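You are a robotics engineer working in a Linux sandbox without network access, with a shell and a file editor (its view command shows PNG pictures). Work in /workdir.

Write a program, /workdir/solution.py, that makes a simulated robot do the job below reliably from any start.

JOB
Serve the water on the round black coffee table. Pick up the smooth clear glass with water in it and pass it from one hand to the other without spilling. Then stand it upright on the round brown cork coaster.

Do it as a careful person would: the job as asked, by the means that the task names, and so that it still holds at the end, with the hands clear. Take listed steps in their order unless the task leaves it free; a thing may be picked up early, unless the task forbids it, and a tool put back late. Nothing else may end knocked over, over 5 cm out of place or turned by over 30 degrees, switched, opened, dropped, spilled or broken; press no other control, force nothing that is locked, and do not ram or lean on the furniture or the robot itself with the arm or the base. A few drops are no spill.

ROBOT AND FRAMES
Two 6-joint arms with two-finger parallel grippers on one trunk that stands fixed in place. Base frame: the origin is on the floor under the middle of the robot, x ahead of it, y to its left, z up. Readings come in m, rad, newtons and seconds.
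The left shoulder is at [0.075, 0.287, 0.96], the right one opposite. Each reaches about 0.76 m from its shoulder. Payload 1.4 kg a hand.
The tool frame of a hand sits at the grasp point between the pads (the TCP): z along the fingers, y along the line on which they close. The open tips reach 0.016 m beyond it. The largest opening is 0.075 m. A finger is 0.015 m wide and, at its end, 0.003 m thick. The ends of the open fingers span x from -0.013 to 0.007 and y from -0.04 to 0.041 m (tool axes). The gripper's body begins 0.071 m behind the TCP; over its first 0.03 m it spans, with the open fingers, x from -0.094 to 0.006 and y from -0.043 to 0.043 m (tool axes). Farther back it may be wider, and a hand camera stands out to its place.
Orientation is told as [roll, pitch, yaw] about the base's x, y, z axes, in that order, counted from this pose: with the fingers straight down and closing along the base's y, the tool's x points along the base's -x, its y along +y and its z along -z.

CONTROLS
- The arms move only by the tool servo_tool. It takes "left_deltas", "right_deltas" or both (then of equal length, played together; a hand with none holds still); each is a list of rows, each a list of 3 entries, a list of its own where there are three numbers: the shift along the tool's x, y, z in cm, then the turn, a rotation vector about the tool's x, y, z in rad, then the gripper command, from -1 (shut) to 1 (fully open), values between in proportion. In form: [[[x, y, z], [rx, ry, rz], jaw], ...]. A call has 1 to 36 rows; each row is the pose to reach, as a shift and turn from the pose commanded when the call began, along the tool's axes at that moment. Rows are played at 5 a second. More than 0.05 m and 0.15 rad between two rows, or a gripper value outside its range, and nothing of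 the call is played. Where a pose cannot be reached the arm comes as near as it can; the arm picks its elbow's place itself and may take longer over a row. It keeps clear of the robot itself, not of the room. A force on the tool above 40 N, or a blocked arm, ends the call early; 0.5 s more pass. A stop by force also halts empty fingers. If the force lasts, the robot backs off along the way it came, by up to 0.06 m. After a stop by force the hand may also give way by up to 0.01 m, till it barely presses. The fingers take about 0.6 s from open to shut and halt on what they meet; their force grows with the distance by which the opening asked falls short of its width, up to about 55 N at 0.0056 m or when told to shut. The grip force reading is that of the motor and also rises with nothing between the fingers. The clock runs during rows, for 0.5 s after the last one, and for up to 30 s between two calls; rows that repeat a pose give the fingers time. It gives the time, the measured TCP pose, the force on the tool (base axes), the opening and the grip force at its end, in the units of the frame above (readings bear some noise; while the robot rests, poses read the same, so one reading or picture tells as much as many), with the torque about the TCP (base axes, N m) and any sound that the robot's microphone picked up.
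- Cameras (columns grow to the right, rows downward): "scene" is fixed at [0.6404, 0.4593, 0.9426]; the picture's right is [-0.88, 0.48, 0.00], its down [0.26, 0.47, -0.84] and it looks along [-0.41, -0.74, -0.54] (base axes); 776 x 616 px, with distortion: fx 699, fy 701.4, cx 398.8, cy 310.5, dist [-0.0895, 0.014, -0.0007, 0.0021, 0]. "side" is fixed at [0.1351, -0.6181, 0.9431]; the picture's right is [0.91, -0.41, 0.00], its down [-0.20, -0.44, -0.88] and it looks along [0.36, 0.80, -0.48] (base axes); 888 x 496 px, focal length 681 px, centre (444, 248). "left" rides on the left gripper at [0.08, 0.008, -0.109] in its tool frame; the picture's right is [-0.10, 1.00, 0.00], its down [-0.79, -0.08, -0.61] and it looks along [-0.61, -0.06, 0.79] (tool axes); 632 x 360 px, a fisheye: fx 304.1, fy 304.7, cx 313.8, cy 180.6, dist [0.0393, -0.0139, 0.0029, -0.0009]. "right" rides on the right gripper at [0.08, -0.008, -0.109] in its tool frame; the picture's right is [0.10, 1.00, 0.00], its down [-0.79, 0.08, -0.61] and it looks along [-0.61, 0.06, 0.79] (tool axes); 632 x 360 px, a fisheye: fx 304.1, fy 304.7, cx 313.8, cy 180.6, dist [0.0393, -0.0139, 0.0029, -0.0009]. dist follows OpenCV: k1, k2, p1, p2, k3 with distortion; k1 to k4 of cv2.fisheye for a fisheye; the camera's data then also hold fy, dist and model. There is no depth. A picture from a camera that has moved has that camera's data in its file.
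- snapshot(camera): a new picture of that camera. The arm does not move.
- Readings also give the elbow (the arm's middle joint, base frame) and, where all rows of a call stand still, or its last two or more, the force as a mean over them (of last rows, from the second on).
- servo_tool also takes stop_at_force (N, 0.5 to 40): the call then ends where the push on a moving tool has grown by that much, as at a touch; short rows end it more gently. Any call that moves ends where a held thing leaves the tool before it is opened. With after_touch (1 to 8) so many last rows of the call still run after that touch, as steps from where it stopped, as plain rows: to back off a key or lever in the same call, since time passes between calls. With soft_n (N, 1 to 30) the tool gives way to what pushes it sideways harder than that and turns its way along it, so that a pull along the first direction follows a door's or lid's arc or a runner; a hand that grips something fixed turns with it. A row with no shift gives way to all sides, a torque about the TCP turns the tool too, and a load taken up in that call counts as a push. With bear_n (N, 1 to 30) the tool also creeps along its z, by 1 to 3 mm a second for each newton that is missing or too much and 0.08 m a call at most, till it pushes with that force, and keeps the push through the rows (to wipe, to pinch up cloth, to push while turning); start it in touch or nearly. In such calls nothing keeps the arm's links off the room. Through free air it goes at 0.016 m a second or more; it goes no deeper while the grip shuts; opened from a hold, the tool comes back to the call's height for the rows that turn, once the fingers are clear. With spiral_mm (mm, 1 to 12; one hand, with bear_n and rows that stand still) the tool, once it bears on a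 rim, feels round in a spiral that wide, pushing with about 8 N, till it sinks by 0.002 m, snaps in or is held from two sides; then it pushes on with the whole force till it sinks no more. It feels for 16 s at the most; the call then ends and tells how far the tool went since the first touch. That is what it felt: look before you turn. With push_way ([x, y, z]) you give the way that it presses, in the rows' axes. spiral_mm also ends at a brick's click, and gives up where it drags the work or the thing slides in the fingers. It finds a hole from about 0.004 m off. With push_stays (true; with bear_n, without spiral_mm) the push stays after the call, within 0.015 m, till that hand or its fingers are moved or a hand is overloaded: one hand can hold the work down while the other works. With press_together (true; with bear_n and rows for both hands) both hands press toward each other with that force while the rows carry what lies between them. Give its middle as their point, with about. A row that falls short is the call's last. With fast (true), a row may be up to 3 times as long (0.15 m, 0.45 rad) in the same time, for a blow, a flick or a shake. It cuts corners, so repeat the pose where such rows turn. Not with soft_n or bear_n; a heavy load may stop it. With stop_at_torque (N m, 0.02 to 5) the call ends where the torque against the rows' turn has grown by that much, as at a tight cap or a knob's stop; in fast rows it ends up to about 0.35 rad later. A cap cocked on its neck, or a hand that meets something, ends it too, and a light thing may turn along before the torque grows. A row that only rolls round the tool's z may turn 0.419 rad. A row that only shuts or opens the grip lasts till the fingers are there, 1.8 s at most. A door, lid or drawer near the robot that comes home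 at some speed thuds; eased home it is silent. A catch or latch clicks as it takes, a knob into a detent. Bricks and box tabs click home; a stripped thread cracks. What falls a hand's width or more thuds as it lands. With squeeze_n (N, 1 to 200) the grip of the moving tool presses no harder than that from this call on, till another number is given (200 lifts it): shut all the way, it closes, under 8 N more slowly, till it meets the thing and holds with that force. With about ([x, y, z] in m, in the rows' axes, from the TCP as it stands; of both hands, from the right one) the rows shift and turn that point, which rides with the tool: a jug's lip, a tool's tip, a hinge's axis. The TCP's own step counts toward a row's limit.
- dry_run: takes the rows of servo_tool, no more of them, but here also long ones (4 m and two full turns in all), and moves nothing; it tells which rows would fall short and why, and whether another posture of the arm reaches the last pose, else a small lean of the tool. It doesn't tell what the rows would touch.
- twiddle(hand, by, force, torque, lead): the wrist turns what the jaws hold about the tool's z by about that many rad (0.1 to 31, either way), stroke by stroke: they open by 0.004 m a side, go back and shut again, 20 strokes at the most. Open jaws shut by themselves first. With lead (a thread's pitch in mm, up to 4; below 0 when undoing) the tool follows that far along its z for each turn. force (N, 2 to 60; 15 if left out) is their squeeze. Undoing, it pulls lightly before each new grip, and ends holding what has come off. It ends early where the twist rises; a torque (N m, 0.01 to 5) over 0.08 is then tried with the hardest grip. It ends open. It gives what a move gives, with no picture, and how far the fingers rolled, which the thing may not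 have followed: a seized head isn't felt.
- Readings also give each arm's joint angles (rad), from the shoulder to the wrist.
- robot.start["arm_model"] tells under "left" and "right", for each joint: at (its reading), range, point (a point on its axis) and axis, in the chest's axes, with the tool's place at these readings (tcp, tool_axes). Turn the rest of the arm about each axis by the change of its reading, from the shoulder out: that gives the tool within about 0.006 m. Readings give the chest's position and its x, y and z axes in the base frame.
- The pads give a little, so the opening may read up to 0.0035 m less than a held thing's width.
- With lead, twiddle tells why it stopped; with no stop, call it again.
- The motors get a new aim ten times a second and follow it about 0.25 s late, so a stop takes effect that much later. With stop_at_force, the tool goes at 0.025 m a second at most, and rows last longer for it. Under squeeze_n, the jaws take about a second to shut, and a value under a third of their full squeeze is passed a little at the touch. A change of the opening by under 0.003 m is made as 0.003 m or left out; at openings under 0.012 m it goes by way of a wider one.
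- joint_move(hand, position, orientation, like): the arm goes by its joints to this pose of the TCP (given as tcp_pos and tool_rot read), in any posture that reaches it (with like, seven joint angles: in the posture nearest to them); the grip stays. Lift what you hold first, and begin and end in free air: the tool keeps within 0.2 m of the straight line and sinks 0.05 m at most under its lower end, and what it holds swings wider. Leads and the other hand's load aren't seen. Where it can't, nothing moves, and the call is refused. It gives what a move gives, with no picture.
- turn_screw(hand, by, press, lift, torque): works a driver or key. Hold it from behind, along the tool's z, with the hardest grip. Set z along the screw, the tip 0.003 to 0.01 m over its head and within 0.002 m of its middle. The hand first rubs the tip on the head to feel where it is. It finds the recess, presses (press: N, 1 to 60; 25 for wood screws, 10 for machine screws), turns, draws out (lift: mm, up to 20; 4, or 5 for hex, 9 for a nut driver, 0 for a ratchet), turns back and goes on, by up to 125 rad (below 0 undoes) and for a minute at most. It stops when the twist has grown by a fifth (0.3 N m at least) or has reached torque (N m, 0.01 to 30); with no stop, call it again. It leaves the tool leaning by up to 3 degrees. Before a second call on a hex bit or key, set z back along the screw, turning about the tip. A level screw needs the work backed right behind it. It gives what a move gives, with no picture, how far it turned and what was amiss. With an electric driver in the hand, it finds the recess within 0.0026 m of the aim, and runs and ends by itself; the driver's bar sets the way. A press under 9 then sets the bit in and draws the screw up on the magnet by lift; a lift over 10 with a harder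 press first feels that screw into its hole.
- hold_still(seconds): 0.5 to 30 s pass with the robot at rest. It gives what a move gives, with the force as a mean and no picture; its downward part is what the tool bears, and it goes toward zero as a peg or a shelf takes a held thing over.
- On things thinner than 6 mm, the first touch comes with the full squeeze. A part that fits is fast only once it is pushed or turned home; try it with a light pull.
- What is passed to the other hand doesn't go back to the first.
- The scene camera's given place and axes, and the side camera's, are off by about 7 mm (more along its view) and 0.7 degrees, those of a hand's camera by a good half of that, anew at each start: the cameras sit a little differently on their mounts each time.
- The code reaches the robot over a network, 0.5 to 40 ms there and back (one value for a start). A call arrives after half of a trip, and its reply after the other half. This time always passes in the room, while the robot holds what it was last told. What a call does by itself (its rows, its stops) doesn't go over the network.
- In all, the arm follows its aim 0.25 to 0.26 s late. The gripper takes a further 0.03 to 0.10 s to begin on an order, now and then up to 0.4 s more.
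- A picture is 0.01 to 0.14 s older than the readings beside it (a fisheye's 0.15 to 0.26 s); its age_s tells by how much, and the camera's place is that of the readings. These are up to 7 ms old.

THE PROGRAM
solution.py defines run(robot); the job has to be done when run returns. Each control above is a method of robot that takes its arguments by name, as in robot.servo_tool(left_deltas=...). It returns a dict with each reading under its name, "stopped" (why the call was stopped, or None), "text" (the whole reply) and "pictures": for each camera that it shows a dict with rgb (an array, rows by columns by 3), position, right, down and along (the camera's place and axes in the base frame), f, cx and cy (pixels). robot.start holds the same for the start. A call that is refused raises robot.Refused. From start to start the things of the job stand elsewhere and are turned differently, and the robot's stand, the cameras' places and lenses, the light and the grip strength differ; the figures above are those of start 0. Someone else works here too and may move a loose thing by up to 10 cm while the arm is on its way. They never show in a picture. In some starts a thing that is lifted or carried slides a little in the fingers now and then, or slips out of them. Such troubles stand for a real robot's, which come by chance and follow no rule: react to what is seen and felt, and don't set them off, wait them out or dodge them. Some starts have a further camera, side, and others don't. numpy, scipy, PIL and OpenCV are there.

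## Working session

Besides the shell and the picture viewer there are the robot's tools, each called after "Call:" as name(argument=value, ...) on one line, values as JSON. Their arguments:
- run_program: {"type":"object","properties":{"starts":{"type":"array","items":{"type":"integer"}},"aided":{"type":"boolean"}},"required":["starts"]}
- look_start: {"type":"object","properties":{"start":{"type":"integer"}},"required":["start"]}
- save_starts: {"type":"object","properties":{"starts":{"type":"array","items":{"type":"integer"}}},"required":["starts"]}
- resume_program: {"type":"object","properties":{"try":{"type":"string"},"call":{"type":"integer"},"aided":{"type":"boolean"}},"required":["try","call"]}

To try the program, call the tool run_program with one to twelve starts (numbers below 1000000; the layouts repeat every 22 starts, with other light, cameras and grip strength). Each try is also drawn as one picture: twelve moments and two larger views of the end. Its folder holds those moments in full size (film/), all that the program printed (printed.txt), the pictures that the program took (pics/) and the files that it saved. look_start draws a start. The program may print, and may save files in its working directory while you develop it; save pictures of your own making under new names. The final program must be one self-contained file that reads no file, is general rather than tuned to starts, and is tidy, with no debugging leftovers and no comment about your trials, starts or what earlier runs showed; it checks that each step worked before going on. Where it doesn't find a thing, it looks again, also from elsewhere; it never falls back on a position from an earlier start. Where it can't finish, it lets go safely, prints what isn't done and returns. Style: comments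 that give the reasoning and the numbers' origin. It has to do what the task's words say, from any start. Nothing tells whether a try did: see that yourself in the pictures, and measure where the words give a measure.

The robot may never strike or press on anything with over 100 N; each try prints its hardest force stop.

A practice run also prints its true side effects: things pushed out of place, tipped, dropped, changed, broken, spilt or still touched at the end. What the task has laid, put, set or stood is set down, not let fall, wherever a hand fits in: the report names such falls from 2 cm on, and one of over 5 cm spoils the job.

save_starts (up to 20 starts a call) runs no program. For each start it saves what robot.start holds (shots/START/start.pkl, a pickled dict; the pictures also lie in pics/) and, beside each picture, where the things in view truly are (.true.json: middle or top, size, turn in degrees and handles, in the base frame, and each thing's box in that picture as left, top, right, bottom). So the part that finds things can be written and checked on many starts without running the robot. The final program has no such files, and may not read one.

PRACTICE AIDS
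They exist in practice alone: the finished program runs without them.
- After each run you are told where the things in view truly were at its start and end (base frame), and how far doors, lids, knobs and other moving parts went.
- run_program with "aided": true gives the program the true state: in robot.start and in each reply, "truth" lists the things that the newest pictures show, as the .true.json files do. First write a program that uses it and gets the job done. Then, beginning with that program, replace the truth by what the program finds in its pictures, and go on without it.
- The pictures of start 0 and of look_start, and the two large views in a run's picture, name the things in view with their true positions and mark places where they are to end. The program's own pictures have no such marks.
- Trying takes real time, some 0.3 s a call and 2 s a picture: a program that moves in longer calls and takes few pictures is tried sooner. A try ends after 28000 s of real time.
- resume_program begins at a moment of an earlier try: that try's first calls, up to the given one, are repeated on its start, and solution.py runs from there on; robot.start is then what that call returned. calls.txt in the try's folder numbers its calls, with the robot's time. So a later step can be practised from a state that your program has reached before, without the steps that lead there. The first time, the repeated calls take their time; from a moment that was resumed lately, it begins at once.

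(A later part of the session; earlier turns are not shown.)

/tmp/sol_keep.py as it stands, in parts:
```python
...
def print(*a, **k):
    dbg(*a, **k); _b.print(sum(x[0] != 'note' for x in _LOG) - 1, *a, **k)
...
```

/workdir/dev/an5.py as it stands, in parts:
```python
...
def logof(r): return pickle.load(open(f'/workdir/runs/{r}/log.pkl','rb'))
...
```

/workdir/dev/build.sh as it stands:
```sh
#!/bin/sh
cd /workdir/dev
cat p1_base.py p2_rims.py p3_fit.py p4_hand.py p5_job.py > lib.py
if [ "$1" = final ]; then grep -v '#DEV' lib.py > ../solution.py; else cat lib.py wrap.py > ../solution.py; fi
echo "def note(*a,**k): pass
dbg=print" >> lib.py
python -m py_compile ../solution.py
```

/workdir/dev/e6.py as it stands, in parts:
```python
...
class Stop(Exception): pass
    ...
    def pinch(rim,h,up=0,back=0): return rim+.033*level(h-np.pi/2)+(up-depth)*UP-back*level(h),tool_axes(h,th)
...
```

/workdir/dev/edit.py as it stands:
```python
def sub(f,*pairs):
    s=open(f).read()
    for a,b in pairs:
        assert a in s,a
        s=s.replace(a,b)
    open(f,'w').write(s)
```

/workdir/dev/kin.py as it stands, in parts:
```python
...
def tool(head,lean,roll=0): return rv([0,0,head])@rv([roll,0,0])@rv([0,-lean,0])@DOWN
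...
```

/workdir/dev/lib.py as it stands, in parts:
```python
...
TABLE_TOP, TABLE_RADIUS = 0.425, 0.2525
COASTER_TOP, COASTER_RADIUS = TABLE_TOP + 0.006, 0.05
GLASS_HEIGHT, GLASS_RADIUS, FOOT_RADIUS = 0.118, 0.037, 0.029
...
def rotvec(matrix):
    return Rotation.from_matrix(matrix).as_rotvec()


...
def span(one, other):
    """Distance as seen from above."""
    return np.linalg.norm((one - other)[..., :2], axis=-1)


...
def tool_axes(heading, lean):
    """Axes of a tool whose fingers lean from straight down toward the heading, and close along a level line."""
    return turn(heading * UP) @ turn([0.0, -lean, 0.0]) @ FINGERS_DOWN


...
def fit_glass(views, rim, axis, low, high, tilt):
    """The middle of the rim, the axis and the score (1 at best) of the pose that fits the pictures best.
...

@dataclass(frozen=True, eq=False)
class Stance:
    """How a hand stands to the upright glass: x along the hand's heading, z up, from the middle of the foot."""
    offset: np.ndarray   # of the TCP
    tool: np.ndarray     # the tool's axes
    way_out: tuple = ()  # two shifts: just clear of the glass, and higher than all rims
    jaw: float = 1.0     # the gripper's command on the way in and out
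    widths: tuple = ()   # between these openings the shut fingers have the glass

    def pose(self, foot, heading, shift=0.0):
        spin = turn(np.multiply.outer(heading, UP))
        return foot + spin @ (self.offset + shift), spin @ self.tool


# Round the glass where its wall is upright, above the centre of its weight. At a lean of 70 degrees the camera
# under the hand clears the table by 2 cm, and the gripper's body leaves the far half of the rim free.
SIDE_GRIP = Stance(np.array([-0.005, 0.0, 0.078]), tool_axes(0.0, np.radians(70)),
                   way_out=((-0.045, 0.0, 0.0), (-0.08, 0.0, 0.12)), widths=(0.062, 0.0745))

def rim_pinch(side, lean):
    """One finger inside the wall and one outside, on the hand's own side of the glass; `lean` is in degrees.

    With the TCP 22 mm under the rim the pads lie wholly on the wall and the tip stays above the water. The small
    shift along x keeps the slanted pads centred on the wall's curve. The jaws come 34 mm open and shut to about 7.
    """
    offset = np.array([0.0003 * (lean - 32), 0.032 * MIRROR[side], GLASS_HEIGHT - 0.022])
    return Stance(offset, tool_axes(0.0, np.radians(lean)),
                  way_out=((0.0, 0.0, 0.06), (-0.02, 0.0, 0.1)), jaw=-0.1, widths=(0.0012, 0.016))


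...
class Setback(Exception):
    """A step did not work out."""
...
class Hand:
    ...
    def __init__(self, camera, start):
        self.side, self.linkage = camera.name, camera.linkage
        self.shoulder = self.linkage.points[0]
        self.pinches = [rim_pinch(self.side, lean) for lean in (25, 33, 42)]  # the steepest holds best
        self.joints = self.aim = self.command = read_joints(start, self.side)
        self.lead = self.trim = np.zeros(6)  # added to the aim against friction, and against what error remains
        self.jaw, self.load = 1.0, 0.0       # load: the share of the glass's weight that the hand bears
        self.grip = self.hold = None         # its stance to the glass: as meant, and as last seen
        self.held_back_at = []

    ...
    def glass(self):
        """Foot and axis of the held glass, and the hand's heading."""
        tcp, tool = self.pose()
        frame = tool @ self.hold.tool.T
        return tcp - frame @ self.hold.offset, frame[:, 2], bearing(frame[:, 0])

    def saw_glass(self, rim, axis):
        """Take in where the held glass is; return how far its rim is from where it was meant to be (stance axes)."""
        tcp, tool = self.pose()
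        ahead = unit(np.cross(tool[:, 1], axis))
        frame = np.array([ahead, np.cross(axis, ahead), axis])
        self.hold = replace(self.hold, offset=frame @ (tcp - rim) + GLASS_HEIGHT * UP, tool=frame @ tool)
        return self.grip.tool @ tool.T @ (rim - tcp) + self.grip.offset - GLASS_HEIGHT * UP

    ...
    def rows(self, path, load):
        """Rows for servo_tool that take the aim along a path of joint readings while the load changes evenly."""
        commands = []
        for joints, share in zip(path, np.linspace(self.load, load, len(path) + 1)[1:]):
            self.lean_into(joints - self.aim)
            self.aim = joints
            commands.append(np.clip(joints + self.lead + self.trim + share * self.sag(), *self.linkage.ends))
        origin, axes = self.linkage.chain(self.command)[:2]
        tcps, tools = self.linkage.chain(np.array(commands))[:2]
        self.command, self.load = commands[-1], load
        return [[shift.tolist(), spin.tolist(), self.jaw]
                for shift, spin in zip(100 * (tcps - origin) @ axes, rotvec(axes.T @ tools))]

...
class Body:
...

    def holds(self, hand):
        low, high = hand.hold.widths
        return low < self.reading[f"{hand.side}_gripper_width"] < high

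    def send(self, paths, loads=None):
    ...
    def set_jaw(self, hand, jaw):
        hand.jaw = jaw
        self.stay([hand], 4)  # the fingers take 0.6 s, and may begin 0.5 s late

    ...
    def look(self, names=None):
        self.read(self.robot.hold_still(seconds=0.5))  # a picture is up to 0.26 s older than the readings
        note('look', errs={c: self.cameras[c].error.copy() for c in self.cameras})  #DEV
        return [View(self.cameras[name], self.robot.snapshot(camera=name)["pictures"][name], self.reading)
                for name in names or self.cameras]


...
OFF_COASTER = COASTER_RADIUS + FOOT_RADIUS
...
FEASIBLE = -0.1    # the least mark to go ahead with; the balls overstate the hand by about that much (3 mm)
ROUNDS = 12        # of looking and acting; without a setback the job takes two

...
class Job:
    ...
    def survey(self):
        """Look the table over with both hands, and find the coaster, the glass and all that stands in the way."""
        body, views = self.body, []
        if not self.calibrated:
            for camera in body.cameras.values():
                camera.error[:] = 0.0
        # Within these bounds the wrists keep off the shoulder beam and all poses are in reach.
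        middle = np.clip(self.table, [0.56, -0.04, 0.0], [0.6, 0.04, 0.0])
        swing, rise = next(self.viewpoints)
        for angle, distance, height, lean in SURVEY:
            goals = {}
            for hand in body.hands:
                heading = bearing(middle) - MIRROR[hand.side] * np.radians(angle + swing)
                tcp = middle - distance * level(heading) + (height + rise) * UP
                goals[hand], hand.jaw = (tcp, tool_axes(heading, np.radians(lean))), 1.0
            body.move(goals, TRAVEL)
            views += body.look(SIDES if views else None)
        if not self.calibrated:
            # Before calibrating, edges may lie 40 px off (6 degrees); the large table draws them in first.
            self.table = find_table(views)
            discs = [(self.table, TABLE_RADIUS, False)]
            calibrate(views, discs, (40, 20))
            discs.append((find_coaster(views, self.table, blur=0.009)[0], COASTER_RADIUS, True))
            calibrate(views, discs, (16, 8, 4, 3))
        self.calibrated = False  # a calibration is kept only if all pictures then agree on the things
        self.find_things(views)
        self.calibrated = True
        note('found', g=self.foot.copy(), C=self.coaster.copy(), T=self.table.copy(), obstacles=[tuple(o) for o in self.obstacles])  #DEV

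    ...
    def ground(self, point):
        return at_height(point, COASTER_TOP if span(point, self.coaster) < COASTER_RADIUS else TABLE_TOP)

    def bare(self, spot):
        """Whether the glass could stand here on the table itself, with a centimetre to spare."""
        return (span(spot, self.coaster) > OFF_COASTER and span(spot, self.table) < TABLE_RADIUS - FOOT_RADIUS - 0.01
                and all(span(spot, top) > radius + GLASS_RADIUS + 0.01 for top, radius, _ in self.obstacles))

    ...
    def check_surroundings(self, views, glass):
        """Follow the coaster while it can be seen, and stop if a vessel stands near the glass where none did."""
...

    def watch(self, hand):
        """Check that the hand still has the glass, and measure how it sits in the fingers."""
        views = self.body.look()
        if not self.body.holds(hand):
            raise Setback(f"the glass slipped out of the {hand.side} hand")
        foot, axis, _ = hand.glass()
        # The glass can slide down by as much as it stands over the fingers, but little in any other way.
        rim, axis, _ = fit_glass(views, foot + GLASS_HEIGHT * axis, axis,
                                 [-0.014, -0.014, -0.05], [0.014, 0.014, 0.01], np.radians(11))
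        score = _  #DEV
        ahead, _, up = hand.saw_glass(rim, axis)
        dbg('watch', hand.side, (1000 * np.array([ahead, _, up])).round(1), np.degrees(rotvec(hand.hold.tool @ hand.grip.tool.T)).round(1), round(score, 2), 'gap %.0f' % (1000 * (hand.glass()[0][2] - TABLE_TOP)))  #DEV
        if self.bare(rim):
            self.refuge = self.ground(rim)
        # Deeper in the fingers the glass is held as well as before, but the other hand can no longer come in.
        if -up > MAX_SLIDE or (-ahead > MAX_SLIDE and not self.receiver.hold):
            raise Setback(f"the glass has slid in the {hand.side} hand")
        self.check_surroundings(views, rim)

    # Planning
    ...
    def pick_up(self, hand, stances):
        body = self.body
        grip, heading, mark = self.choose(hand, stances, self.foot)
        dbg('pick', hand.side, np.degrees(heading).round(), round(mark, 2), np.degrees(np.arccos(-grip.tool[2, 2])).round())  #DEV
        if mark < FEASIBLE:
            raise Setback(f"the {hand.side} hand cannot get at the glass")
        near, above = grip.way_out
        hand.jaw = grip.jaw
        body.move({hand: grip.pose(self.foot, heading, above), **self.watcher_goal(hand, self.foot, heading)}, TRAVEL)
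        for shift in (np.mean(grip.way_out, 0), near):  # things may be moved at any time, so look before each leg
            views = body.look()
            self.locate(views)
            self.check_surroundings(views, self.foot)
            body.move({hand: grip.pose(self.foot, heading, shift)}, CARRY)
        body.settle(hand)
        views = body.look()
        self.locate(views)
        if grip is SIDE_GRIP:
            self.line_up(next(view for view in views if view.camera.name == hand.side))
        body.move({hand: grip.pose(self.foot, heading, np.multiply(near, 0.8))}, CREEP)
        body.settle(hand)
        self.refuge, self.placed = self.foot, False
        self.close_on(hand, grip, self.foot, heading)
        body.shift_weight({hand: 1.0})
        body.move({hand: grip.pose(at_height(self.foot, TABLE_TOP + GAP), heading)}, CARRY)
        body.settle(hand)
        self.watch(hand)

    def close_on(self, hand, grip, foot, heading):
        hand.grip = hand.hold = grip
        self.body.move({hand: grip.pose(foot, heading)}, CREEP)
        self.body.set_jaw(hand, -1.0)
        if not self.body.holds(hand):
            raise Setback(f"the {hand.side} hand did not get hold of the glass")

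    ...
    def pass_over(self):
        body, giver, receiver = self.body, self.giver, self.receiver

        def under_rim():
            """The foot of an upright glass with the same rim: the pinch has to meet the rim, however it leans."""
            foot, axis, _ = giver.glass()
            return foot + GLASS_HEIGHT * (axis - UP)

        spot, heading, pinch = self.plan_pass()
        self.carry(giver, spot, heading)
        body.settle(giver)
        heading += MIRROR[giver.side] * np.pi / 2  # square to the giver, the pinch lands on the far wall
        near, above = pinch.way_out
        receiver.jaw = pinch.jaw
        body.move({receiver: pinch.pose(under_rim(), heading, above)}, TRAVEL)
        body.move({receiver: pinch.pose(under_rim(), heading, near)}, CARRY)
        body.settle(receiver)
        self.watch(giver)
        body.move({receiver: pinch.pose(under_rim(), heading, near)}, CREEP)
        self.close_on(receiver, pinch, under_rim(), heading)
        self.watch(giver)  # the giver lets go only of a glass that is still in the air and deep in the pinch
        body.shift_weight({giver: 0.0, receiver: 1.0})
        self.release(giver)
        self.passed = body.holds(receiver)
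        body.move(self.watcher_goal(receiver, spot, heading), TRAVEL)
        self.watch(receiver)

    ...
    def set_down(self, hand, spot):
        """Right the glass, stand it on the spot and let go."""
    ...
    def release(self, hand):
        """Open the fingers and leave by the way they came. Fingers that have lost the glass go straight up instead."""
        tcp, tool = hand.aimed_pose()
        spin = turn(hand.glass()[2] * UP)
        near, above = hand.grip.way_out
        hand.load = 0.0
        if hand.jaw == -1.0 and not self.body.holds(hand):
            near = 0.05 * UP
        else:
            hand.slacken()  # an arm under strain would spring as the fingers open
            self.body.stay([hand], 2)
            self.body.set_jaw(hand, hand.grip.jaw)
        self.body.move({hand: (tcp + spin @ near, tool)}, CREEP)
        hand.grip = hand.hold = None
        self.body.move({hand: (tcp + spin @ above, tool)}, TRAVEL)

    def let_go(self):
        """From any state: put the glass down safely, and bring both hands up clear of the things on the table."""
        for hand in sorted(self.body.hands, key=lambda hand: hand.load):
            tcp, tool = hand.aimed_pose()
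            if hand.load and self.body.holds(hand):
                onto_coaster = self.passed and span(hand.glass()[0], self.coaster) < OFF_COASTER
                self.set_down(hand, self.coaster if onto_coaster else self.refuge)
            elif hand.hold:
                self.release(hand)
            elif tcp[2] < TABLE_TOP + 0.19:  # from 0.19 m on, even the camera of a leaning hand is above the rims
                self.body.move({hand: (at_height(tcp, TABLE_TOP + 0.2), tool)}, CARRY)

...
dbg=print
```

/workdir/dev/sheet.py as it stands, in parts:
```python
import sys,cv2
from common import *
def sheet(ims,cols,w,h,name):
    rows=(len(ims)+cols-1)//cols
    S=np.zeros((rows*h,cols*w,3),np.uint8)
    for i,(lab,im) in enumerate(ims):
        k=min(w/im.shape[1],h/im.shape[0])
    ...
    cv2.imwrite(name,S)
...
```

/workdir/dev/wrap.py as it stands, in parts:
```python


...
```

```bash
cd /workdir/dev; cat > /tmp/e.py <<'E'
import sys;sys.path.insert(0,'/workdir/dev')
from edit import sub
sub('p4_hand.py',
('''@dataclass(frozen=True, eq=False)
class Stance:''','''FULL_OPENING = 0.075


@dataclass(frozen=True, eq=False)
class Stance:'''),
('''    jaw: float = 1.0     # the gripper's command on the way in and out
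    widths: tuple = ()   # between these openings the shut fingers have the glass
''','''    jaws: tuple = ()     # the openings to ask for: on the way in and out, and to grip
    widths: tuple = ()   # between these readings of the opening, the fingers have the glass
'''),
('''# under the hand clears the table by 2 cm, and the gripper's body leaves the far half of the rim free.
''','''# under the hand clears the table by 2 cm, and the gripper's body leaves the far half of the rim free. Asking for
# 60 mm gives the full squeeze, yet fingers that lose the glass cannot snap shut on its rim and tip it.
'''),
('''way_out=((-0.045, 0.0, 0.0), (-0.08, 0.0, 0.12)), widths=(0.062, 0.0745))''',
 '''way_out=((-0.045, 0.0, 0.0), (-0.08, 0.0, 0.12)), jaws=(FULL_OPENING, 0.06), widths=(0.064, 0.0745))'''),
(''' on the wall's curve. The jaws come 34 mm open and shut to about 7.
''',''' on the wall's curve. Across that curve they shut to about 7 mm.
'''),
('''jaw=-0.1, widths=(0.0012, 0.016))''','''jaws=(0.034, 0.0), widths=(0.0012, 0.016))'''),
('''        self.jaw, self.load = 1.0, 0.0       # load: the share of the glass's weight that the hand bears
''','''        self.jaw = FULL_OPENING              # the opening asked for
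        self.load = 0.0                      # the share of the glass's weight that the hand bears
'''),
('''[[shift.tolist(), spin.tolist(), self.jaw]
''','''[[shift.tolist(), spin.tolist(), 2 * self.jaw / FULL_OPENING - 1]
'''),
('''    def holds(self, hand):
        low, high = hand.hold.widths
        return low < self.reading[f"{hand.side}_gripper_width"] < high
''','''    def opening(self, hand):
        return self.reading[f"{hand.side}_gripper_width"]

    def holds(self, hand):
        low, high = hand.grip.widths
        return low < self.opening(hand) < high
'''),
)
sub('p5_job.py',
('''ROUNDS = 12 ''','''ROUNDS = 20 '''),
('''tool_axes(heading, np.radians(lean))), 1.0''','''tool_axes(heading, np.radians(lean))), FULL_OPENING'''),
('''    def watch(self, hand):
        """Check that the hand still has the glass, and measure how it sits in the fingers."""
        views = self.body.look()
        if not self.body.holds(hand):
            raise Setback(f"the glass slipped out of the {hand.side} hand")
        foot, axis, _ = hand.glass()
        # The glass can slide down by as much as it stands over the fingers, but little in any other way.
        rim, axis, _ = fit_glass(views, foot + GLASS_HEIGHT * axis, axis,
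                                 [-0.014, -0.014, -0.05], [0.014, 0.014, 0.01], np.radians(11))
        score = _  #DEV
        ahead, _, up = hand.saw_glass(rim, axis)
        dbg('watch', hand.side, (1000 * np.array([ahead, _, up])).round(1), np.degrees(rotvec(hand.hold.tool @ hand.grip.tool.T)).round(1), round(score, 2), 'gap %.0f' % (1000 * (hand.glass()[0][2] - TABLE_TOP)))  #DEV
        if self.bare(rim):
            self.refuge = self.ground(rim)
''','''    def measure(self, hand, views):
        """Find how the glass sits in the fingers; return how far it has slid (stance axes)."""
        foot, axis, _ = hand.glass()
        # It can slide down till it meets the table or its rim leaves the fingers, but little in any other way.
        drop = min(foot[2] - TABLE_TOP + 0.01, 0.065)
        rim, axis, _ = fit_glass(views, foot + GLASS_HEIGHT * axis, axis,
                                 [-0.014, -0.014, -drop], [0.014, 0.014, 0.01], np.radians(11))
        if self.bare(rim):
            self.refuge = self.ground(rim)
        dbg('watch', hand.side, (1000 * hand.saw_glass(rim, axis)).round(1), np.degrees(rotvec(hand.hold.tool @ hand.grip.tool.T)).round(1), round(_, 2), 'gap %.0f' % (1000 * (hand.glass()[0][2] - TABLE_TOP)))  #DEV
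        return hand.saw_glass(rim, axis)

    def watch(self, hand):
        """Check that the hand still has the glass where it gripped it, and that nothing has come into its way."""
        views = self.body.look()
        if not self.body.holds(hand):
            raise Setback(f"the glass slipped out of the {hand.side} hand")
        ahead, _, up = self.measure(hand, views)
'''),
('''        self.check_surroundings(views, rim)
''','''        self.check_surroundings(views, hand.glass()[0])
'''),
('''        hand.jaw = grip.jaw
''','''        hand.jaw = grip.jaws[0]
'''),
('''self.body.set_jaw(hand, -1.0)''','''self.body.set_jaw(hand, grip.jaws[1])'''),
('''receiver.jaw = pinch.jaw
''','''receiver.jaw = pinch.jaws[0]
'''),
('''        if hand.jaw == -1.0 and not self.body.holds(hand):
''','''        if self.body.opening(hand) < hand.grip.widths[0]:
'''),
('''self.body.set_jaw(hand, hand.grip.jaw)''','''self.body.set_jaw(hand, hand.grip.jaws[0])'''),
('''Fingers that have lost the glass go straight up instead.''','''Fingers that have shut on nothing go straight up.'''),
('''            if hand.load and self.body.holds(hand):
''','''            if hand.load and self.body.holds(hand):
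                self.measure(hand, self.body.look())
'''),
)
E
python /tmp/e.py && ./build.sh && grep -n 'jaw' lib.py; grep -v '#DEV' lib.py | awk 'length>120'
```

```text
3:The glass is 73 mm wide and the jaws open 75 mm, while cameras and joint readings are off by several millimetres
559:    jaws: tuple = ()     # the openings to ask for: on the way in and out, and to grip
571:                   way_out=((-0.045, 0.0, 0.0), (-0.08, 0.0, 0.12)), jaws=(FULL_OPENING, 0.06), widths=(0.064, 0.0745))
582:                  way_out=((0.0, 0.0, 0.06), (-0.02, 0.0, 0.1)), jaws=(0.034, 0.0), widths=(0.0012, 0.016))
625:        self.jaw = FULL_OPENING              # the opening asked for
672:        return [[shift.tolist(), spin.tolist(), 2 * self.jaw / FULL_OPENING - 1]
789:    def set_jaw(self, hand, jaw):
790:        hand.jaw = jaw
853:                goals[hand], hand.jaw = (tcp, tool_axes(heading, np.radians(lean))), FULL_OPENING
1022:        hand.jaw = grip.jaws[0]
1046:        self.body.set_jaw(hand, grip.jaws[1])
1068:        receiver.jaw = pinch.jaws[0]
1122:            self.body.set_jaw(hand, hand.grip.jaws[0])
```

Call:
run_program(starts=[269,203,102,108,226,3,229,223], aided=true)

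```text
start 269: the program ran to its end; ended at 169 s after 141 calls; force stops 0; side effects: none; picture: runs/024_start269/film.png
truly, at the start (base frame, m): used clear glass middle [0.527, -0.155, 0.484], turned -103.0 degrees; coaster middle [0.395, -0.073, 0.428], turned 76.0 degrees; used amber glass middle [0.616, -0.227, 0.486], turned 45.0 degrees; used paper cup middle [0.572, 0.038, 0.464], turned 10.0 degrees; used paper cup middle [0.704, -0.105, 0.464], turned 165.0 degrees; round coffee table middle [0.571, -0.096, 0.212], turned 45.0 degrees; used smoked glass middle [0.707, -0.003, 0.486], turned 45.0 degrees
truly, at the end (base frame, m): used clear glass middle [0.395, -0.08, 0.49], turned -128.0 degrees; coaster middle [0.396, -0.073, 0.428], turned 76.0 degrees; used paper cup middle [0.572, 0.038, 0.464], turned 10.0 degrees; used amber glass middle [0.616, -0.227, 0.486], turned 45.0 degrees; used smoked glass middle [0.707, -0.003, 0.486], turned 45.0 degrees; used paper cup middle [0.704, -0.105, 0.464], turned 165.0 degrees; round coffee table middle [0.571, -0.096, 0.212], turned 45.0 degrees
141 Done: the glass was passed from hand to hand and stands on the coaster.
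141 cpu 41

start 203: the program ran to its end; ended at 164 s after 141 calls; force stops 0; side effects: none; picture: runs/024_start203/film.png
truly, at the start (base frame, m): used clear glass middle [0.527, -0.155, 0.484], turned -103.0 degrees; coaster middle [0.395, -0.073, 0.428], turned 76.0 degrees; used amber glass middle [0.616, -0.227, 0.486], turned 45.0 degrees; used paper cup middle [0.572, 0.038, 0.464], turned 10.0 degrees; used smoked glass middle [0.707, -0.003, 0.486], turned 45.0 degrees; used paper cup middle [0.704, -0.105, 0.464], turned 165.0 degrees; round coffee table middle [0.571, -0.096, 0.212], turned 45.0 degrees
truly, at the end (base frame, m): used clear glass middle [0.396, -0.078, 0.49], turned -123.0 degrees; coaster middle [0.396, -0.073, 0.428], turned 76.0 degrees; used paper cup middle [0.572, 0.038, 0.464], turned 10.0 degrees; used amber glass middle [0.616, -0.227, 0.486], turned 45.0 degrees; used smoked glass middle [0.707, -0.003, 0.486], turned 45.0 degrees; used paper cup middle [0.704, -0.105, 0.464], turned 165.0 degrees; round coffee table middle [0.571, -0.096, 0.212], turned 45.0 degrees
141 Done: the glass was passed from hand to hand and stands on the coaster.
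141 cpu 40

start 102: the program ran to its end; ended at 227 s after 202 calls; force stops 0; side effects: none; picture: runs/024_start102/film.png
truly, at the start (base frame, m): used clear glass middle [0.576, -0.004, 0.484], turned -90.0 degrees; coaster middle [0.42, 0.051, 0.428], turned 48.0 degrees; used paper cup middle [0.596, 0.132, 0.464], turned 10.0 degrees; used amber glass middle [0.639, -0.133, 0.486], turned 45.0 degrees; used paper cup middle [0.727, -0.011, 0.464], turned 165.0 degrees
truly, at the end (base frame, m): used clear glass middle [0.419, 0.048, 0.49], turned -44.0 degrees; coaster middle [0.42, 0.051, 0.428], turned 48.0 degrees; used paper cup middle [0.596, 0.132, 0.464], turned 10.0 degrees; used amber glass middle [0.639, -0.133, 0.486], turned 45.0 degrees; used smoked glass middle [0.73, 0.091, 0.486], turned 45.0 degrees; used paper cup middle [0.727, -0.011, 0.464], turned 165.0 degrees; round coffee table middle [0.595, -0.002, 0.212], turned 45.0 degrees
70 Setback: the glass has slid in the right hand.
77 Setback: stopped in row 9 (right hand): the held thing left the tool; the commanded pose is now the measured one.
202 Done: the glass was passed from hand to hand and stands on the coaster.
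202 cpu 50

start 108: the program ran to its end; ended at 220 s after 198 calls; force stops 0; side effects: none; picture: runs/024_start108/film.png
truly, at the start (base frame, m): used clear glass middle [0.517, -0.059, 0.484], turned -37.0 degrees; coaster middle [0.553, 0.078, 0.428], turned -74.0 degrees; used amber glass middle [0.549, -0.228, 0.486], turned 0.0 degrees; used paper cup middle [0.697, -0.204, 0.464], turned 120.0 degrees; used smoked glass middle [0.771, -0.134, 0.486], turned 0.0 degrees; used paper cup middle [0.706, -0.01, 0.464], turned -35.0 degrees; round coffee table middle [0.61, -0.104, 0.212], turned 0.0 degrees
truly, at the end (base frame, m): used clear glass middle [0.554, 0.075, 0.49], turned -43.0 degrees; coaster middle [0.553, 0.078, 0.428], turned -74.0 degrees; used amber glass middle [0.549, -0.228, 0.486], turned 0.0 degrees; used paper cup middle [0.697, -0.204, 0.464], turned 120.0 degrees; used paper cup middle [0.706, -0.01, 0.464], turned -35.0 degrees; used smoked glass middle [0.771, -0.134, 0.486], turned 0.0 degrees; round coffee table middle [0.61, -0.104, 0.212], turned 0.0 degrees
52 Setback: the glass has slid in the right hand.
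198 Done: the glass was passed from hand to hand and stands on the coaster.
198 cpu 48

start 226: the program ran to its end; ended at 158 s after 135 calls; force stops 0; side effects: none; picture: runs/024_start226/film.png
truly, at the start (base frame, m): used clear glass middle [0.46, -0.198, 0.484], turned 93.0 degrees; coaster middle [0.488, -0.008, 0.428], turned 45.0 degrees; used paper cup middle [0.611, 0.033, 0.464], turned 10.0 degrees; used amber glass middle [0.655, -0.232, 0.486], turned 45.0 degrees
truly, at the end (base frame, m): used clear glass middle [0.493, -0.011, 0.49], turned 106.0 degrees; coaster middle [0.489, -0.008, 0.428], turned 45.0 degrees; used paper cup middle [0.611, 0.033, 0.464], turned 10.0 degrees; used amber glass middle [0.655, -0.232, 0.486], turned 45.0 degrees; used smoked glass middle [0.746, -0.008, 0.486], turned 45.0 degrees; used paper cup middle [0.743, -0.11, 0.464], turned 165.0 degrees; round coffee table middle [0.61, -0.101, 0.212], turned 45.0 degrees
135 Done: the glass was passed from hand to hand and stands on the coaster.
135 cpu 37

start 3: the program ran to its end; ended at 155 s after 135 calls; force stops 0; side effects: none; picture: runs/024_start3/film.png
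truly, at the start (base frame, m): used clear glass middle [0.485, -0.126, 0.484], turned 66.0 degrees; coaster middle [0.438, 0.057, 0.428], turned 126.0 degrees; used amber glass middle [0.635, -0.141, 0.486], turned 45.0 degrees; used paper cup middle [0.591, 0.124, 0.464], turned 10.0 degrees; used smoked glass middle [0.726, 0.082, 0.486], turned 45.0 degrees; used paper cup middle [0.723, -0.019, 0.464], turned 165.0 degrees
truly, at the end (base frame, m): used clear glass middle [0.441, 0.056, 0.49], turned 79.0 degrees; coaster middle [0.439, 0.056, 0.428], turned 126.0 degrees; used paper cup middle [0.591, 0.124, 0.464], turned 10.0 degrees; used amber glass middle [0.635, -0.141, 0.486], turned 45.0 degrees; used smoked glass middle [0.726, 0.082, 0.486], turned 45.0 degrees; used paper cup middle [0.723, -0.019, 0.464], turned 165.0 degrees
135 Done: the glass was passed from hand to hand and stands on the coaster.
135 cpu 38

start 229: the program ran to its end; ended at 153 s after 135 calls; force stops 0; side effects: none; picture: runs/024_start229/film.png
truly, at the start (base frame, m): used clear glass middle [0.47, -0.092, 0.484], turned -37.0 degrees; coaster middle [0.526, 0.026, 0.428], turned 45.0 degrees; used paper cup middle [0.649, 0.067, 0.464], turned 10.0 degrees; used amber glass middle [0.692, -0.198, 0.486], turned 45.0 degrees
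truly, at the end (base frame, m): used clear glass middle [0.526, 0.028, 0.49], turned -46.0 degrees; coaster middle [0.526, 0.026, 0.428], turned 45.0 degrees; used paper cup middle [0.649, 0.067, 0.464], turned 10.0 degrees; used amber glass middle [0.692, -0.198, 0.486], turned 45.0 degrees; used smoked glass middle [0.783, 0.025, 0.486], turned 45.0 degrees; used paper cup middle [0.78, -0.077, 0.464], turned 165.0 degrees
135 Done: the glass was passed from hand to hand and stands on the coaster.
135 cpu 38

start 223: the program ran to its end; ended at 227 s after 203 calls; force stops 0; side effects: none; picture: runs/024_start223/film.png
truly, at the start (base frame, m): used clear glass middle [0.485, -0.126, 0.484], turned 66.0 degrees; coaster middle [0.438, 0.057, 0.428], turned 126.0 degrees; used paper cup middle [0.591, 0.124, 0.464], turned 10.0 degrees; used amber glass middle [0.635, -0.141, 0.486], turned 45.0 degrees; used smoked glass middle [0.726, 0.082, 0.486], turned 45.0 degrees; used paper cup middle [0.723, -0.019, 0.464], turned 165.0 degrees; round coffee table middle [0.59, -0.011, 0.212], turned 45.0 degrees
truly, at the end (base frame, m): used clear glass middle [0.439, 0.055, 0.49], turned 70.0 degrees; coaster middle [0.439, 0.056, 0.428], turned 126.0 degrees; used paper cup middle [0.591, 0.124, 0.464], turned 10.0 degrees; used amber glass middle [0.635, -0.141, 0.486], turned 45.0 degrees; used smoked glass middle [0.726, 0.082, 0.486], turned 45.0 degrees; used paper cup middle [0.723, -0.019, 0.464], turned 165.0 degrees; round coffee table middle [0.59, -0.011, 0.212], turned 45.0 degrees
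52 Setback: the glass has slid in the right hand.
203 Done: the glass was passed from hand to hand and stands on the coaster.
203 cpu 50
```

```bash
cd /workdir/dev; F='## coaster\|## \[\|## standing\|pick_up>look'; python an5.py 024_start102 42 84 | grep -v "$F" | cut -c1-170; python an5.py 024_start108 42 70 | grep -v "$F" | cut -c1-170; python an5.py 024_start223 42 70 | grep -v "$F" | cut -c1-170; python t_y.py 024 | grep -v survey; python - <<'E'
from an5 import *
import glob,os
for p in sorted(glob.glob('/workdir/runs/02[34]_*')):
    L=logof(os.path.basename(p));print(p[-12:],[(round(1000*d['right_gripper_width'],1),d['right_finger_force']) for m,kw,d,t in L if m=='servo_tool' and 'pick_up>shift_weight' in t])
E
```

```text
 42  47.9 _up>close_on>move>send |r [   3   -1  -19] ln 70.1 rl -0.2 w 74.9 e [   1   -0    0] t 0 gap 0 
 43  49.4 >close_on>set_jaw>send |r [   2   -0  -19] ln 70.1 rl -0.2 w 73.1 e [   1   -1    0] t 0 gap 0 
 44  50.9 k_up>shift_weight>send |r [   1   -1  -21] ln 70.4 rl -0.2 w 73.1 e [   2    0    2] t 0 gap 0 
 45  52.9 o_on>pick_up>move>send |r [   1   -0  -21] ln 68.8 rl -0.1 w 73.1 e [  -5   -0   -7] t 2 gap 31 
 46  53.8 on>pick_up>settle>send |r [   0   -2  -22] ln 69.8 rl  0.2 w 73.1 e [  -1    1   -2] t 1 gap 35 
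 47  54.8 on>pick_up>settle>send |r [   1   -2  -21] ln 70.3 rl -0.3 w 73.1 e [   1   -0    1] t 0 gap 39 
 48  55.9 _on>pick_up>watch>look |r [   0   -2  -22] ln 70.4 rl -0.4 w 73.1 e [   2    0    2] t 0 gap 39 
      ## watch right [-3.1 -0.  -0.7] [0.1 1.4 0. ] 0.31 gap 42
      ## pass 0.61 [0.413 0.046 0.431] 75.0 25.0
 53  62.0 s_over>carry>move>send |r [   2   -1  -22] ln 70.5 rl -0.4 w 73.1 e [   3   -1    4] t 0 gap 41 
 54  63.0 _over>carry>watch>look |r [   2   -1  -22] ln 70.5 rl -0.4 w 73.1 e [   3   -1    4] t 0 gap 41 
      ## watch right [-3.8 -1.6 -2.1] [-1.3  1.2 -0. ] 0.34 gap 42
 59  68.0 s_over>carry>move>send |r [   2   -1  -22] ln 70.4 rl -0.3 w 73.1 e [   3   -1    2] t 0 gap 41 
 60  69.0 _over>carry>watch>look |r [   2   -1  -22] ln 70.4 rl -0.3 w 73.1 e [   3   -1    2] t 0 gap 41 
      ## watch right [-3.  -0.5 -1.4] [-0.6  1.7 -0. ] 0.36 gap 43
 65  73.9 s_over>carry>move>send |r [  -4   -2  -67] ln 72.2 rl -2.0 w 70.3 e [   9   -8   13] t 0 gap 6 
 66  74.9 _over>carry>watch>look |r [  -4   -2  -67] ln 72.2 rl -2.0 w 70.3 e [   9   -8   13] t 0 gap 6 
      ## watch right [ -6.4   3.  -46.6] [ 2.7 -3.9 -0.1] 0.27 gap 8
      ## Setback: the glass has slid in the right hand.
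 71  77.5 e><module>>let_go>look |r [  -4   -1  -68] ln 72.2 rl -2.0 w 70.3 e [   9   -8   13] t 0 gap 6 
      ## watch right [ -6.7   3.  -46.8] [ 2.8 -4.  -0.1] 0.26 gap 8
 76  81.7 _go>set_down>move>send |r [   0    7  -67] ln 74.5 rl  2.0 w 70.3 e [   3   -2    4] t 4 gap 20 
 77  84.3 _go>set_down>move>send |r [  -1   23  -96] ln 77.3 rl -0.2 w 59.8 e [  15   47   19] t 0 gap 6 stopped in row 9 (right hand): the held thing left the tool; the 
      ## Setback: stopped in row 9 (right hand): the held thing left the tool; the commanded pose is now the measured one.
 78  88.4 t_go>release>move>send |r [  -0   20 -142] ln 77.0 rl  0.2 w 59.8 e [  -1    3   -4] t 0 gap 6 
 79  90.8 t_go>release>move>send t 0 gap 6 
 42  47.8 _up>close_on>move>send |r [   6   -2  -20] ln 70.1 rl -0.3 w 74.9 e [   1    2    1] t 0 gap 0 
 43  49.1 >close_on>set_jaw>send |r [   6   -1  -20] ln 70.1 rl -0.3 w 73.5 e [   1    1    1] t 0 gap 0 
 44  50.6 k_up>shift_weight>send |r [   6   -1  -21] ln 70.4 rl -0.5 w 73.5 e [   2   -0    2] t 0 gap 0 
 45  52.5 o_on>pick_up>move>send |r [  -4    1  -65] ln 71.4 rl -1.2 w 71.1 e [   7   -3    7] t 2 gap 1 
 46  53.5 on>pick_up>settle>send |r [  -2    3  -64] ln 71.4 rl -1.3 w 71.1 e [   4   -3    6] t 2 gap 1 
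 47  54.4 on>pick_up>settle>send |r [  -2    2  -64] ln 71.3 rl -1.4 w 71.1 e [   3   -2    6] t 2 gap 1 
 48  55.4 _on>pick_up>watch>look |r [  -2    2  -64] ln 71.3 rl -1.4 w 71.1 e [   3   -2    6] t 2 gap 1 
      ## watch right [ -8.4   0.1 -43.3] [-3.4 -2.2  0.1] 0.36 gap 3
      ## Setback: the glass has slid in the right hand.
 53  57.6 e><module>>let_go>look |r [  -2    2  -65] ln 71.4 rl -1.5 w 71.1 e [   4   -3    7] t 2 gap 1 
      ## watch right [-10.8   0.9 -46.2] [-3.8 -1.1  0. ] 0.35 gap 1
 58  61.1 _go>set_down>move>send |r [  -4   -0  -66] ln 71.0 rl -3.4 w 71.1 e [  -1    4    1] t 1 gap 0 
 59  62.6 down>shift_weight>send |r [  -3   -1  -65] ln 70.7 rl -3.2 w 71.1 e [  -2    5   -1] t 1 gap 0 
      ## sunk [-4.8  1.1 -0.8]
 60  63.5 >set_down>release>send |r [  -3   -1  -65] ln 70.8 rl -3.2 w 71.1 e [   0    0    0] t 1 gap 0 
 61  65.2 n>release>set_jaw>send |r [  -4   -0  -65] ln 70.8 rl -3.2 w 74.9 e [  -0   -0    0] t 0 gap 0 
 62  69.0 down>release>move>send |r [  39    3  -62] ln 70.3 rl -3.4 w 74.9 e [  -1    2   -4] t 0 gap 0 
 63  71.5 down>release>move>send t 0 gap 0 
 42  47.4 _up>close_on>move>send |r [   2   -1  -21] ln 70.1 rl -0.6 w 74.9 e [   2   -0    2] t 0 gap 0 
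 43  48.9 >close_on>set_jaw>send |r [   2   -3  -21] ln 70.2 rl -0.5 w 72.8 e [   2    0    2] t 0 gap 0 
 44  50.4 k_up>shift_weight>send |r [   3   -1  -21] ln 70.4 rl -0.6 w 72.8 e [   2   -2    2] t 0 gap 0 
 45  52.3 o_on>pick_up>move>send |r [  -5    4  -48] ln 70.3 rl -0.3 w 71.7 e [   1    1   -1] t 5 gap 10 
 46  53.2 on>pick_up>settle>send |r [  -4    4  -47] ln 69.7 rl -0.3 w 71.7 e [   0   -1    1] t 5 gap 13 
 47  54.1 on>pick_up>settle>send |r [  -4    4  -47] ln 70.3 rl  0.1 w 71.7 e [   1   -1    2] t 6 gap 14 
 48  55.1 _on>pick_up>watch>look |r [  -4    5  -47] ln 70.2 rl  0.0 w 71.7 e [   1   -1    2] t 6 gap 14 
      ## watch right [ -8.   -0.3 -27.2] [-5.  -0.9  0. ] 0.45 gap 16
      ## Setback: the glass has slid in the right hand.
 53  57.5 e><module>>let_go>look |r [  -4    4  -47] ln 70.2 rl  0.1 w 71.7 e [   1   -1    2] t 6 gap 14 
      ## watch right [ -7.7  -0.1 -26.8] [-4.8 -1.   0. ] 0.45 gap 16
 58  60.9 _go>set_down>move>send |r [  -6   -1  -48] ln 70.8 rl -4.4 w 71.7 e [  -0    2    0] t 1 gap 16 
 59  62.6 _go>set_down>move>send |r [  -4    2  -49] ln 71.2 rl -5.0 w 71.7 e [   1   -0    2] t 1 gap 17 
 60  63.9 _go>set_down>move>send |r [  -3    1  -48] ln 71.3 rl -5.0 w 71.7 e [   0   -2    2] t 1 gap 12 
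 61  64.8 o>set_down>settle>send |r [  -4   -1  -48] ln 71.2 rl -4.9 w 71.7 e [   1    2    0] t 1 gap 10 
 62  65.7 o>set_down>settle>send |r [  -3    1  -49] ln 71.0 rl -4.6 w 71.7 e [  -1    0   -0] t 1 gap 9 
 63  67.5 _go>set_down>move>send |r [  -4   -0  -48] ln 71.1 rl -5.0 w 71.7 e [   1   -3    2] t 1 gap 0 
 64  69.0 down>shift_weight>send |r [  -3    0  -47] ln 71.3 rl -5.0 w 71.7 e [  -0   -3    1] t 0 gap 0 
      ## sunk [ 2.7 -1.6  1.2]
 65  69.8 >set_down>release>send |r [  -3    1  -48] ln 71.4 rl -5.1 w 71.7 e [   0   -0    1] t 0 gap 0 
 66  71.2 n>release>set_jaw>send |r [  -2    1  -48] ln 71.4 rl -5.0 w 74.9 e [  -0   -1    1] t 0 gap 0 
 67  74.9 down>release>move>send |r [  43   -4  -44] ln 71.1 rl -4.5 w 74.9 e [  -2    2   -2] t 0 gap 0 
 68  77.4 down>release>move>send t 0 gap 0 
== 024_start102
159 right before [ -0.9  -0.6   0.4   0.1   0.1   0.5] after [  1.3  -0.8   0.7   0.0  -0.2  -0.0]  dt 1.3
182 left before [  0.9  -0.0   0.4   0.1   0.0   0.1] after [  0.9  -0.1   0.4   0.0   0.1   0.1]  dt 1.5
== 024_start108
61 right before [ -0.5   0.2   0.4   0.1  -0.1   0.1] after [ -0.1  -0.1   0.6   0.1  -0.1  -0.0]  dt 1.7
155 right before [ -1.0   0.3  -0.4   0.0   0.0  -0.0] after [ -1.4   0.7  -0.5   0.0   0.0   0.1]  dt 1.8
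178 left before [  0.3   0.8   1.0   0.1   0.0   0.2] after [  1.6   1.0   2.0   0.1  -0.1   0.2]  dt 1.5
== 024_start203
92 right before [  1.1   0.1   0.8   0.0  -0.3  -0.6] after [ -0.9   0.8   0.9   0.3  -0.1   0.2]  dt 1.3
121 left before [ -0.4  -0.4   0.7   0.1   0.1   0.1] after [ -0.5  -0.4   0.7   0.1   0.1   0.1]  dt 1.5
== 024_start223
66 right before [ -0.3   0.6   0.6   0.1   0.1   0.2] after [  0.0  -0.4   0.8   0.1   0.0   0.0]  dt 1.4
160 right before [  0.9  -0.3   0.8   0.1  -0.0  -0.0] after [  0.0  -0.3   0.4   0.1   0.1  -0.0]  dt 1.3
183 left before [  0.6  -0.6   1.0  -0.0  -0.1  -0.0] after [  0.6  -0.7   0.9  -0.0  -0.1  -0.0]  dt 1.5
== 024_start226
92 right before [  0.2   0.5   0.6   0.1  -0.1   0.1] after [  0.2   0.3   0.5   0.1  -0.1   0.1]  dt 1.4
115 left before [  0.8   0.1   0.5  -0.1  -0.0   0.0] after [  0.8   0.2   0.4  -0.1  -0.0   0.0]  dt 1.5
== 024_start229
92 right before [ -0.1   0.1   0.4  -0.0   0.1   0.1] after [ -0.1  -0.0   0.3  -0.0   0.1   0.1]  dt 1.5
115 left before [  0.8   1.3   0.4  -0.0   0.0   0.2] after [  0.7   1.2   0.3  -0.0   0.0   0.2]  dt 1.5
== 024_start269
92 right before [ -0.4  -0.4  -0.2  -0.0  -0.0   0.1] after [ -0.6   0.1  -0.2  -0.0  -0.0   0.1]  dt 1.3
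121 left before [  0.5  -0.2   0.7   0.0  -0.0   0.1] after [  0.3  -0.1   0.6   0.0  -0.0   0.1]  dt 1.5
== 024_start3
92 right before [  1.0   0.1   0.7  -0.1  -0.1  -0.1] after [  1.0  -0.2   0.6  -0.0  -0.1  -0.1]  dt 1.3
115 left before [  0.6  -0.6   0.1   0.1  -0.0  -0.1] after [ -0.2  -0.3   0.1   0.1  -0.0  -0.1]  dt 1.5
023_start258 [(73.4, 53.8)]
023_start269 [(73.2, 53.1), (72.0, 53.7), (72.8, 52.9), (72.9, 53.4), (72.2, 52.7), (72.2, 52.8), (72.5, 52.7), (72.0, 52.7), (72.7, 53.1)]
023_start270 [(72.5, 59.3)]
023_start271 [(72.1, 57.7)]
023_start272 [(73.4, 51.3)]
023_start273 [(71.4, 50.4)]
023_start274 [(72.2, 51.3)]
023_start275 [(71.9, 50.7)]
024_start102 [(73.1, 52.3), (72.4, 52.0)]
024_start108 [(73.5, 57.6), (71.7, 57.9)]
024_start203 [(71.7, 52.8)]
024_start223 [(72.8, 59.4), (73.5, 60.1)]
024_start226 [(73.1, 58.7)]
024_start229 [(70.9, 50.1)]
024_start269 [(73.1, 52.7)]
s/024_start3 [(72.7, 59.9)]
```

```bash
cd /workdir/dev; cat > /tmp/e.py <<'E'
import sys;sys.path.insert(0,'/workdir/dev')
from edit import sub
sub('p5_job.py',
('''    def let_go(self):
''','''    def resting_place(self, foot):
        """Where to stand a glass that cannot be carried on. Before the pass, the coaster is not yet its place."""
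        distance = span(foot, self.coaster)
        if distance < COASTER_RADIUS - 0.01 and foot[2] < COASTER_TOP + 0.008:
            return self.ground(foot)  # it has slid down on to the cork, and what hold is left would not lift it
        return self.coaster if self.passed and distance < OFF_COASTER else self.refuge

    def let_go(self):
'''),
('''                onto_coaster = self.passed and span(hand.glass()[0], self.coaster) < OFF_COASTER
                self.set_down(hand, self.coaster if onto_coaster else self.refuge)
''','''                self.set_down(hand, self.resting_place(hand.glass()[0]))
'''))
E
python /tmp/e.py && ./build.sh; grep -v '#DEV' lib.py | awk 'length>120'; df -h /workdir | tail -1; du -sh ../runs
```

```text
/dev/vda        252G   14G   68G  17% /
12G	../runs
```

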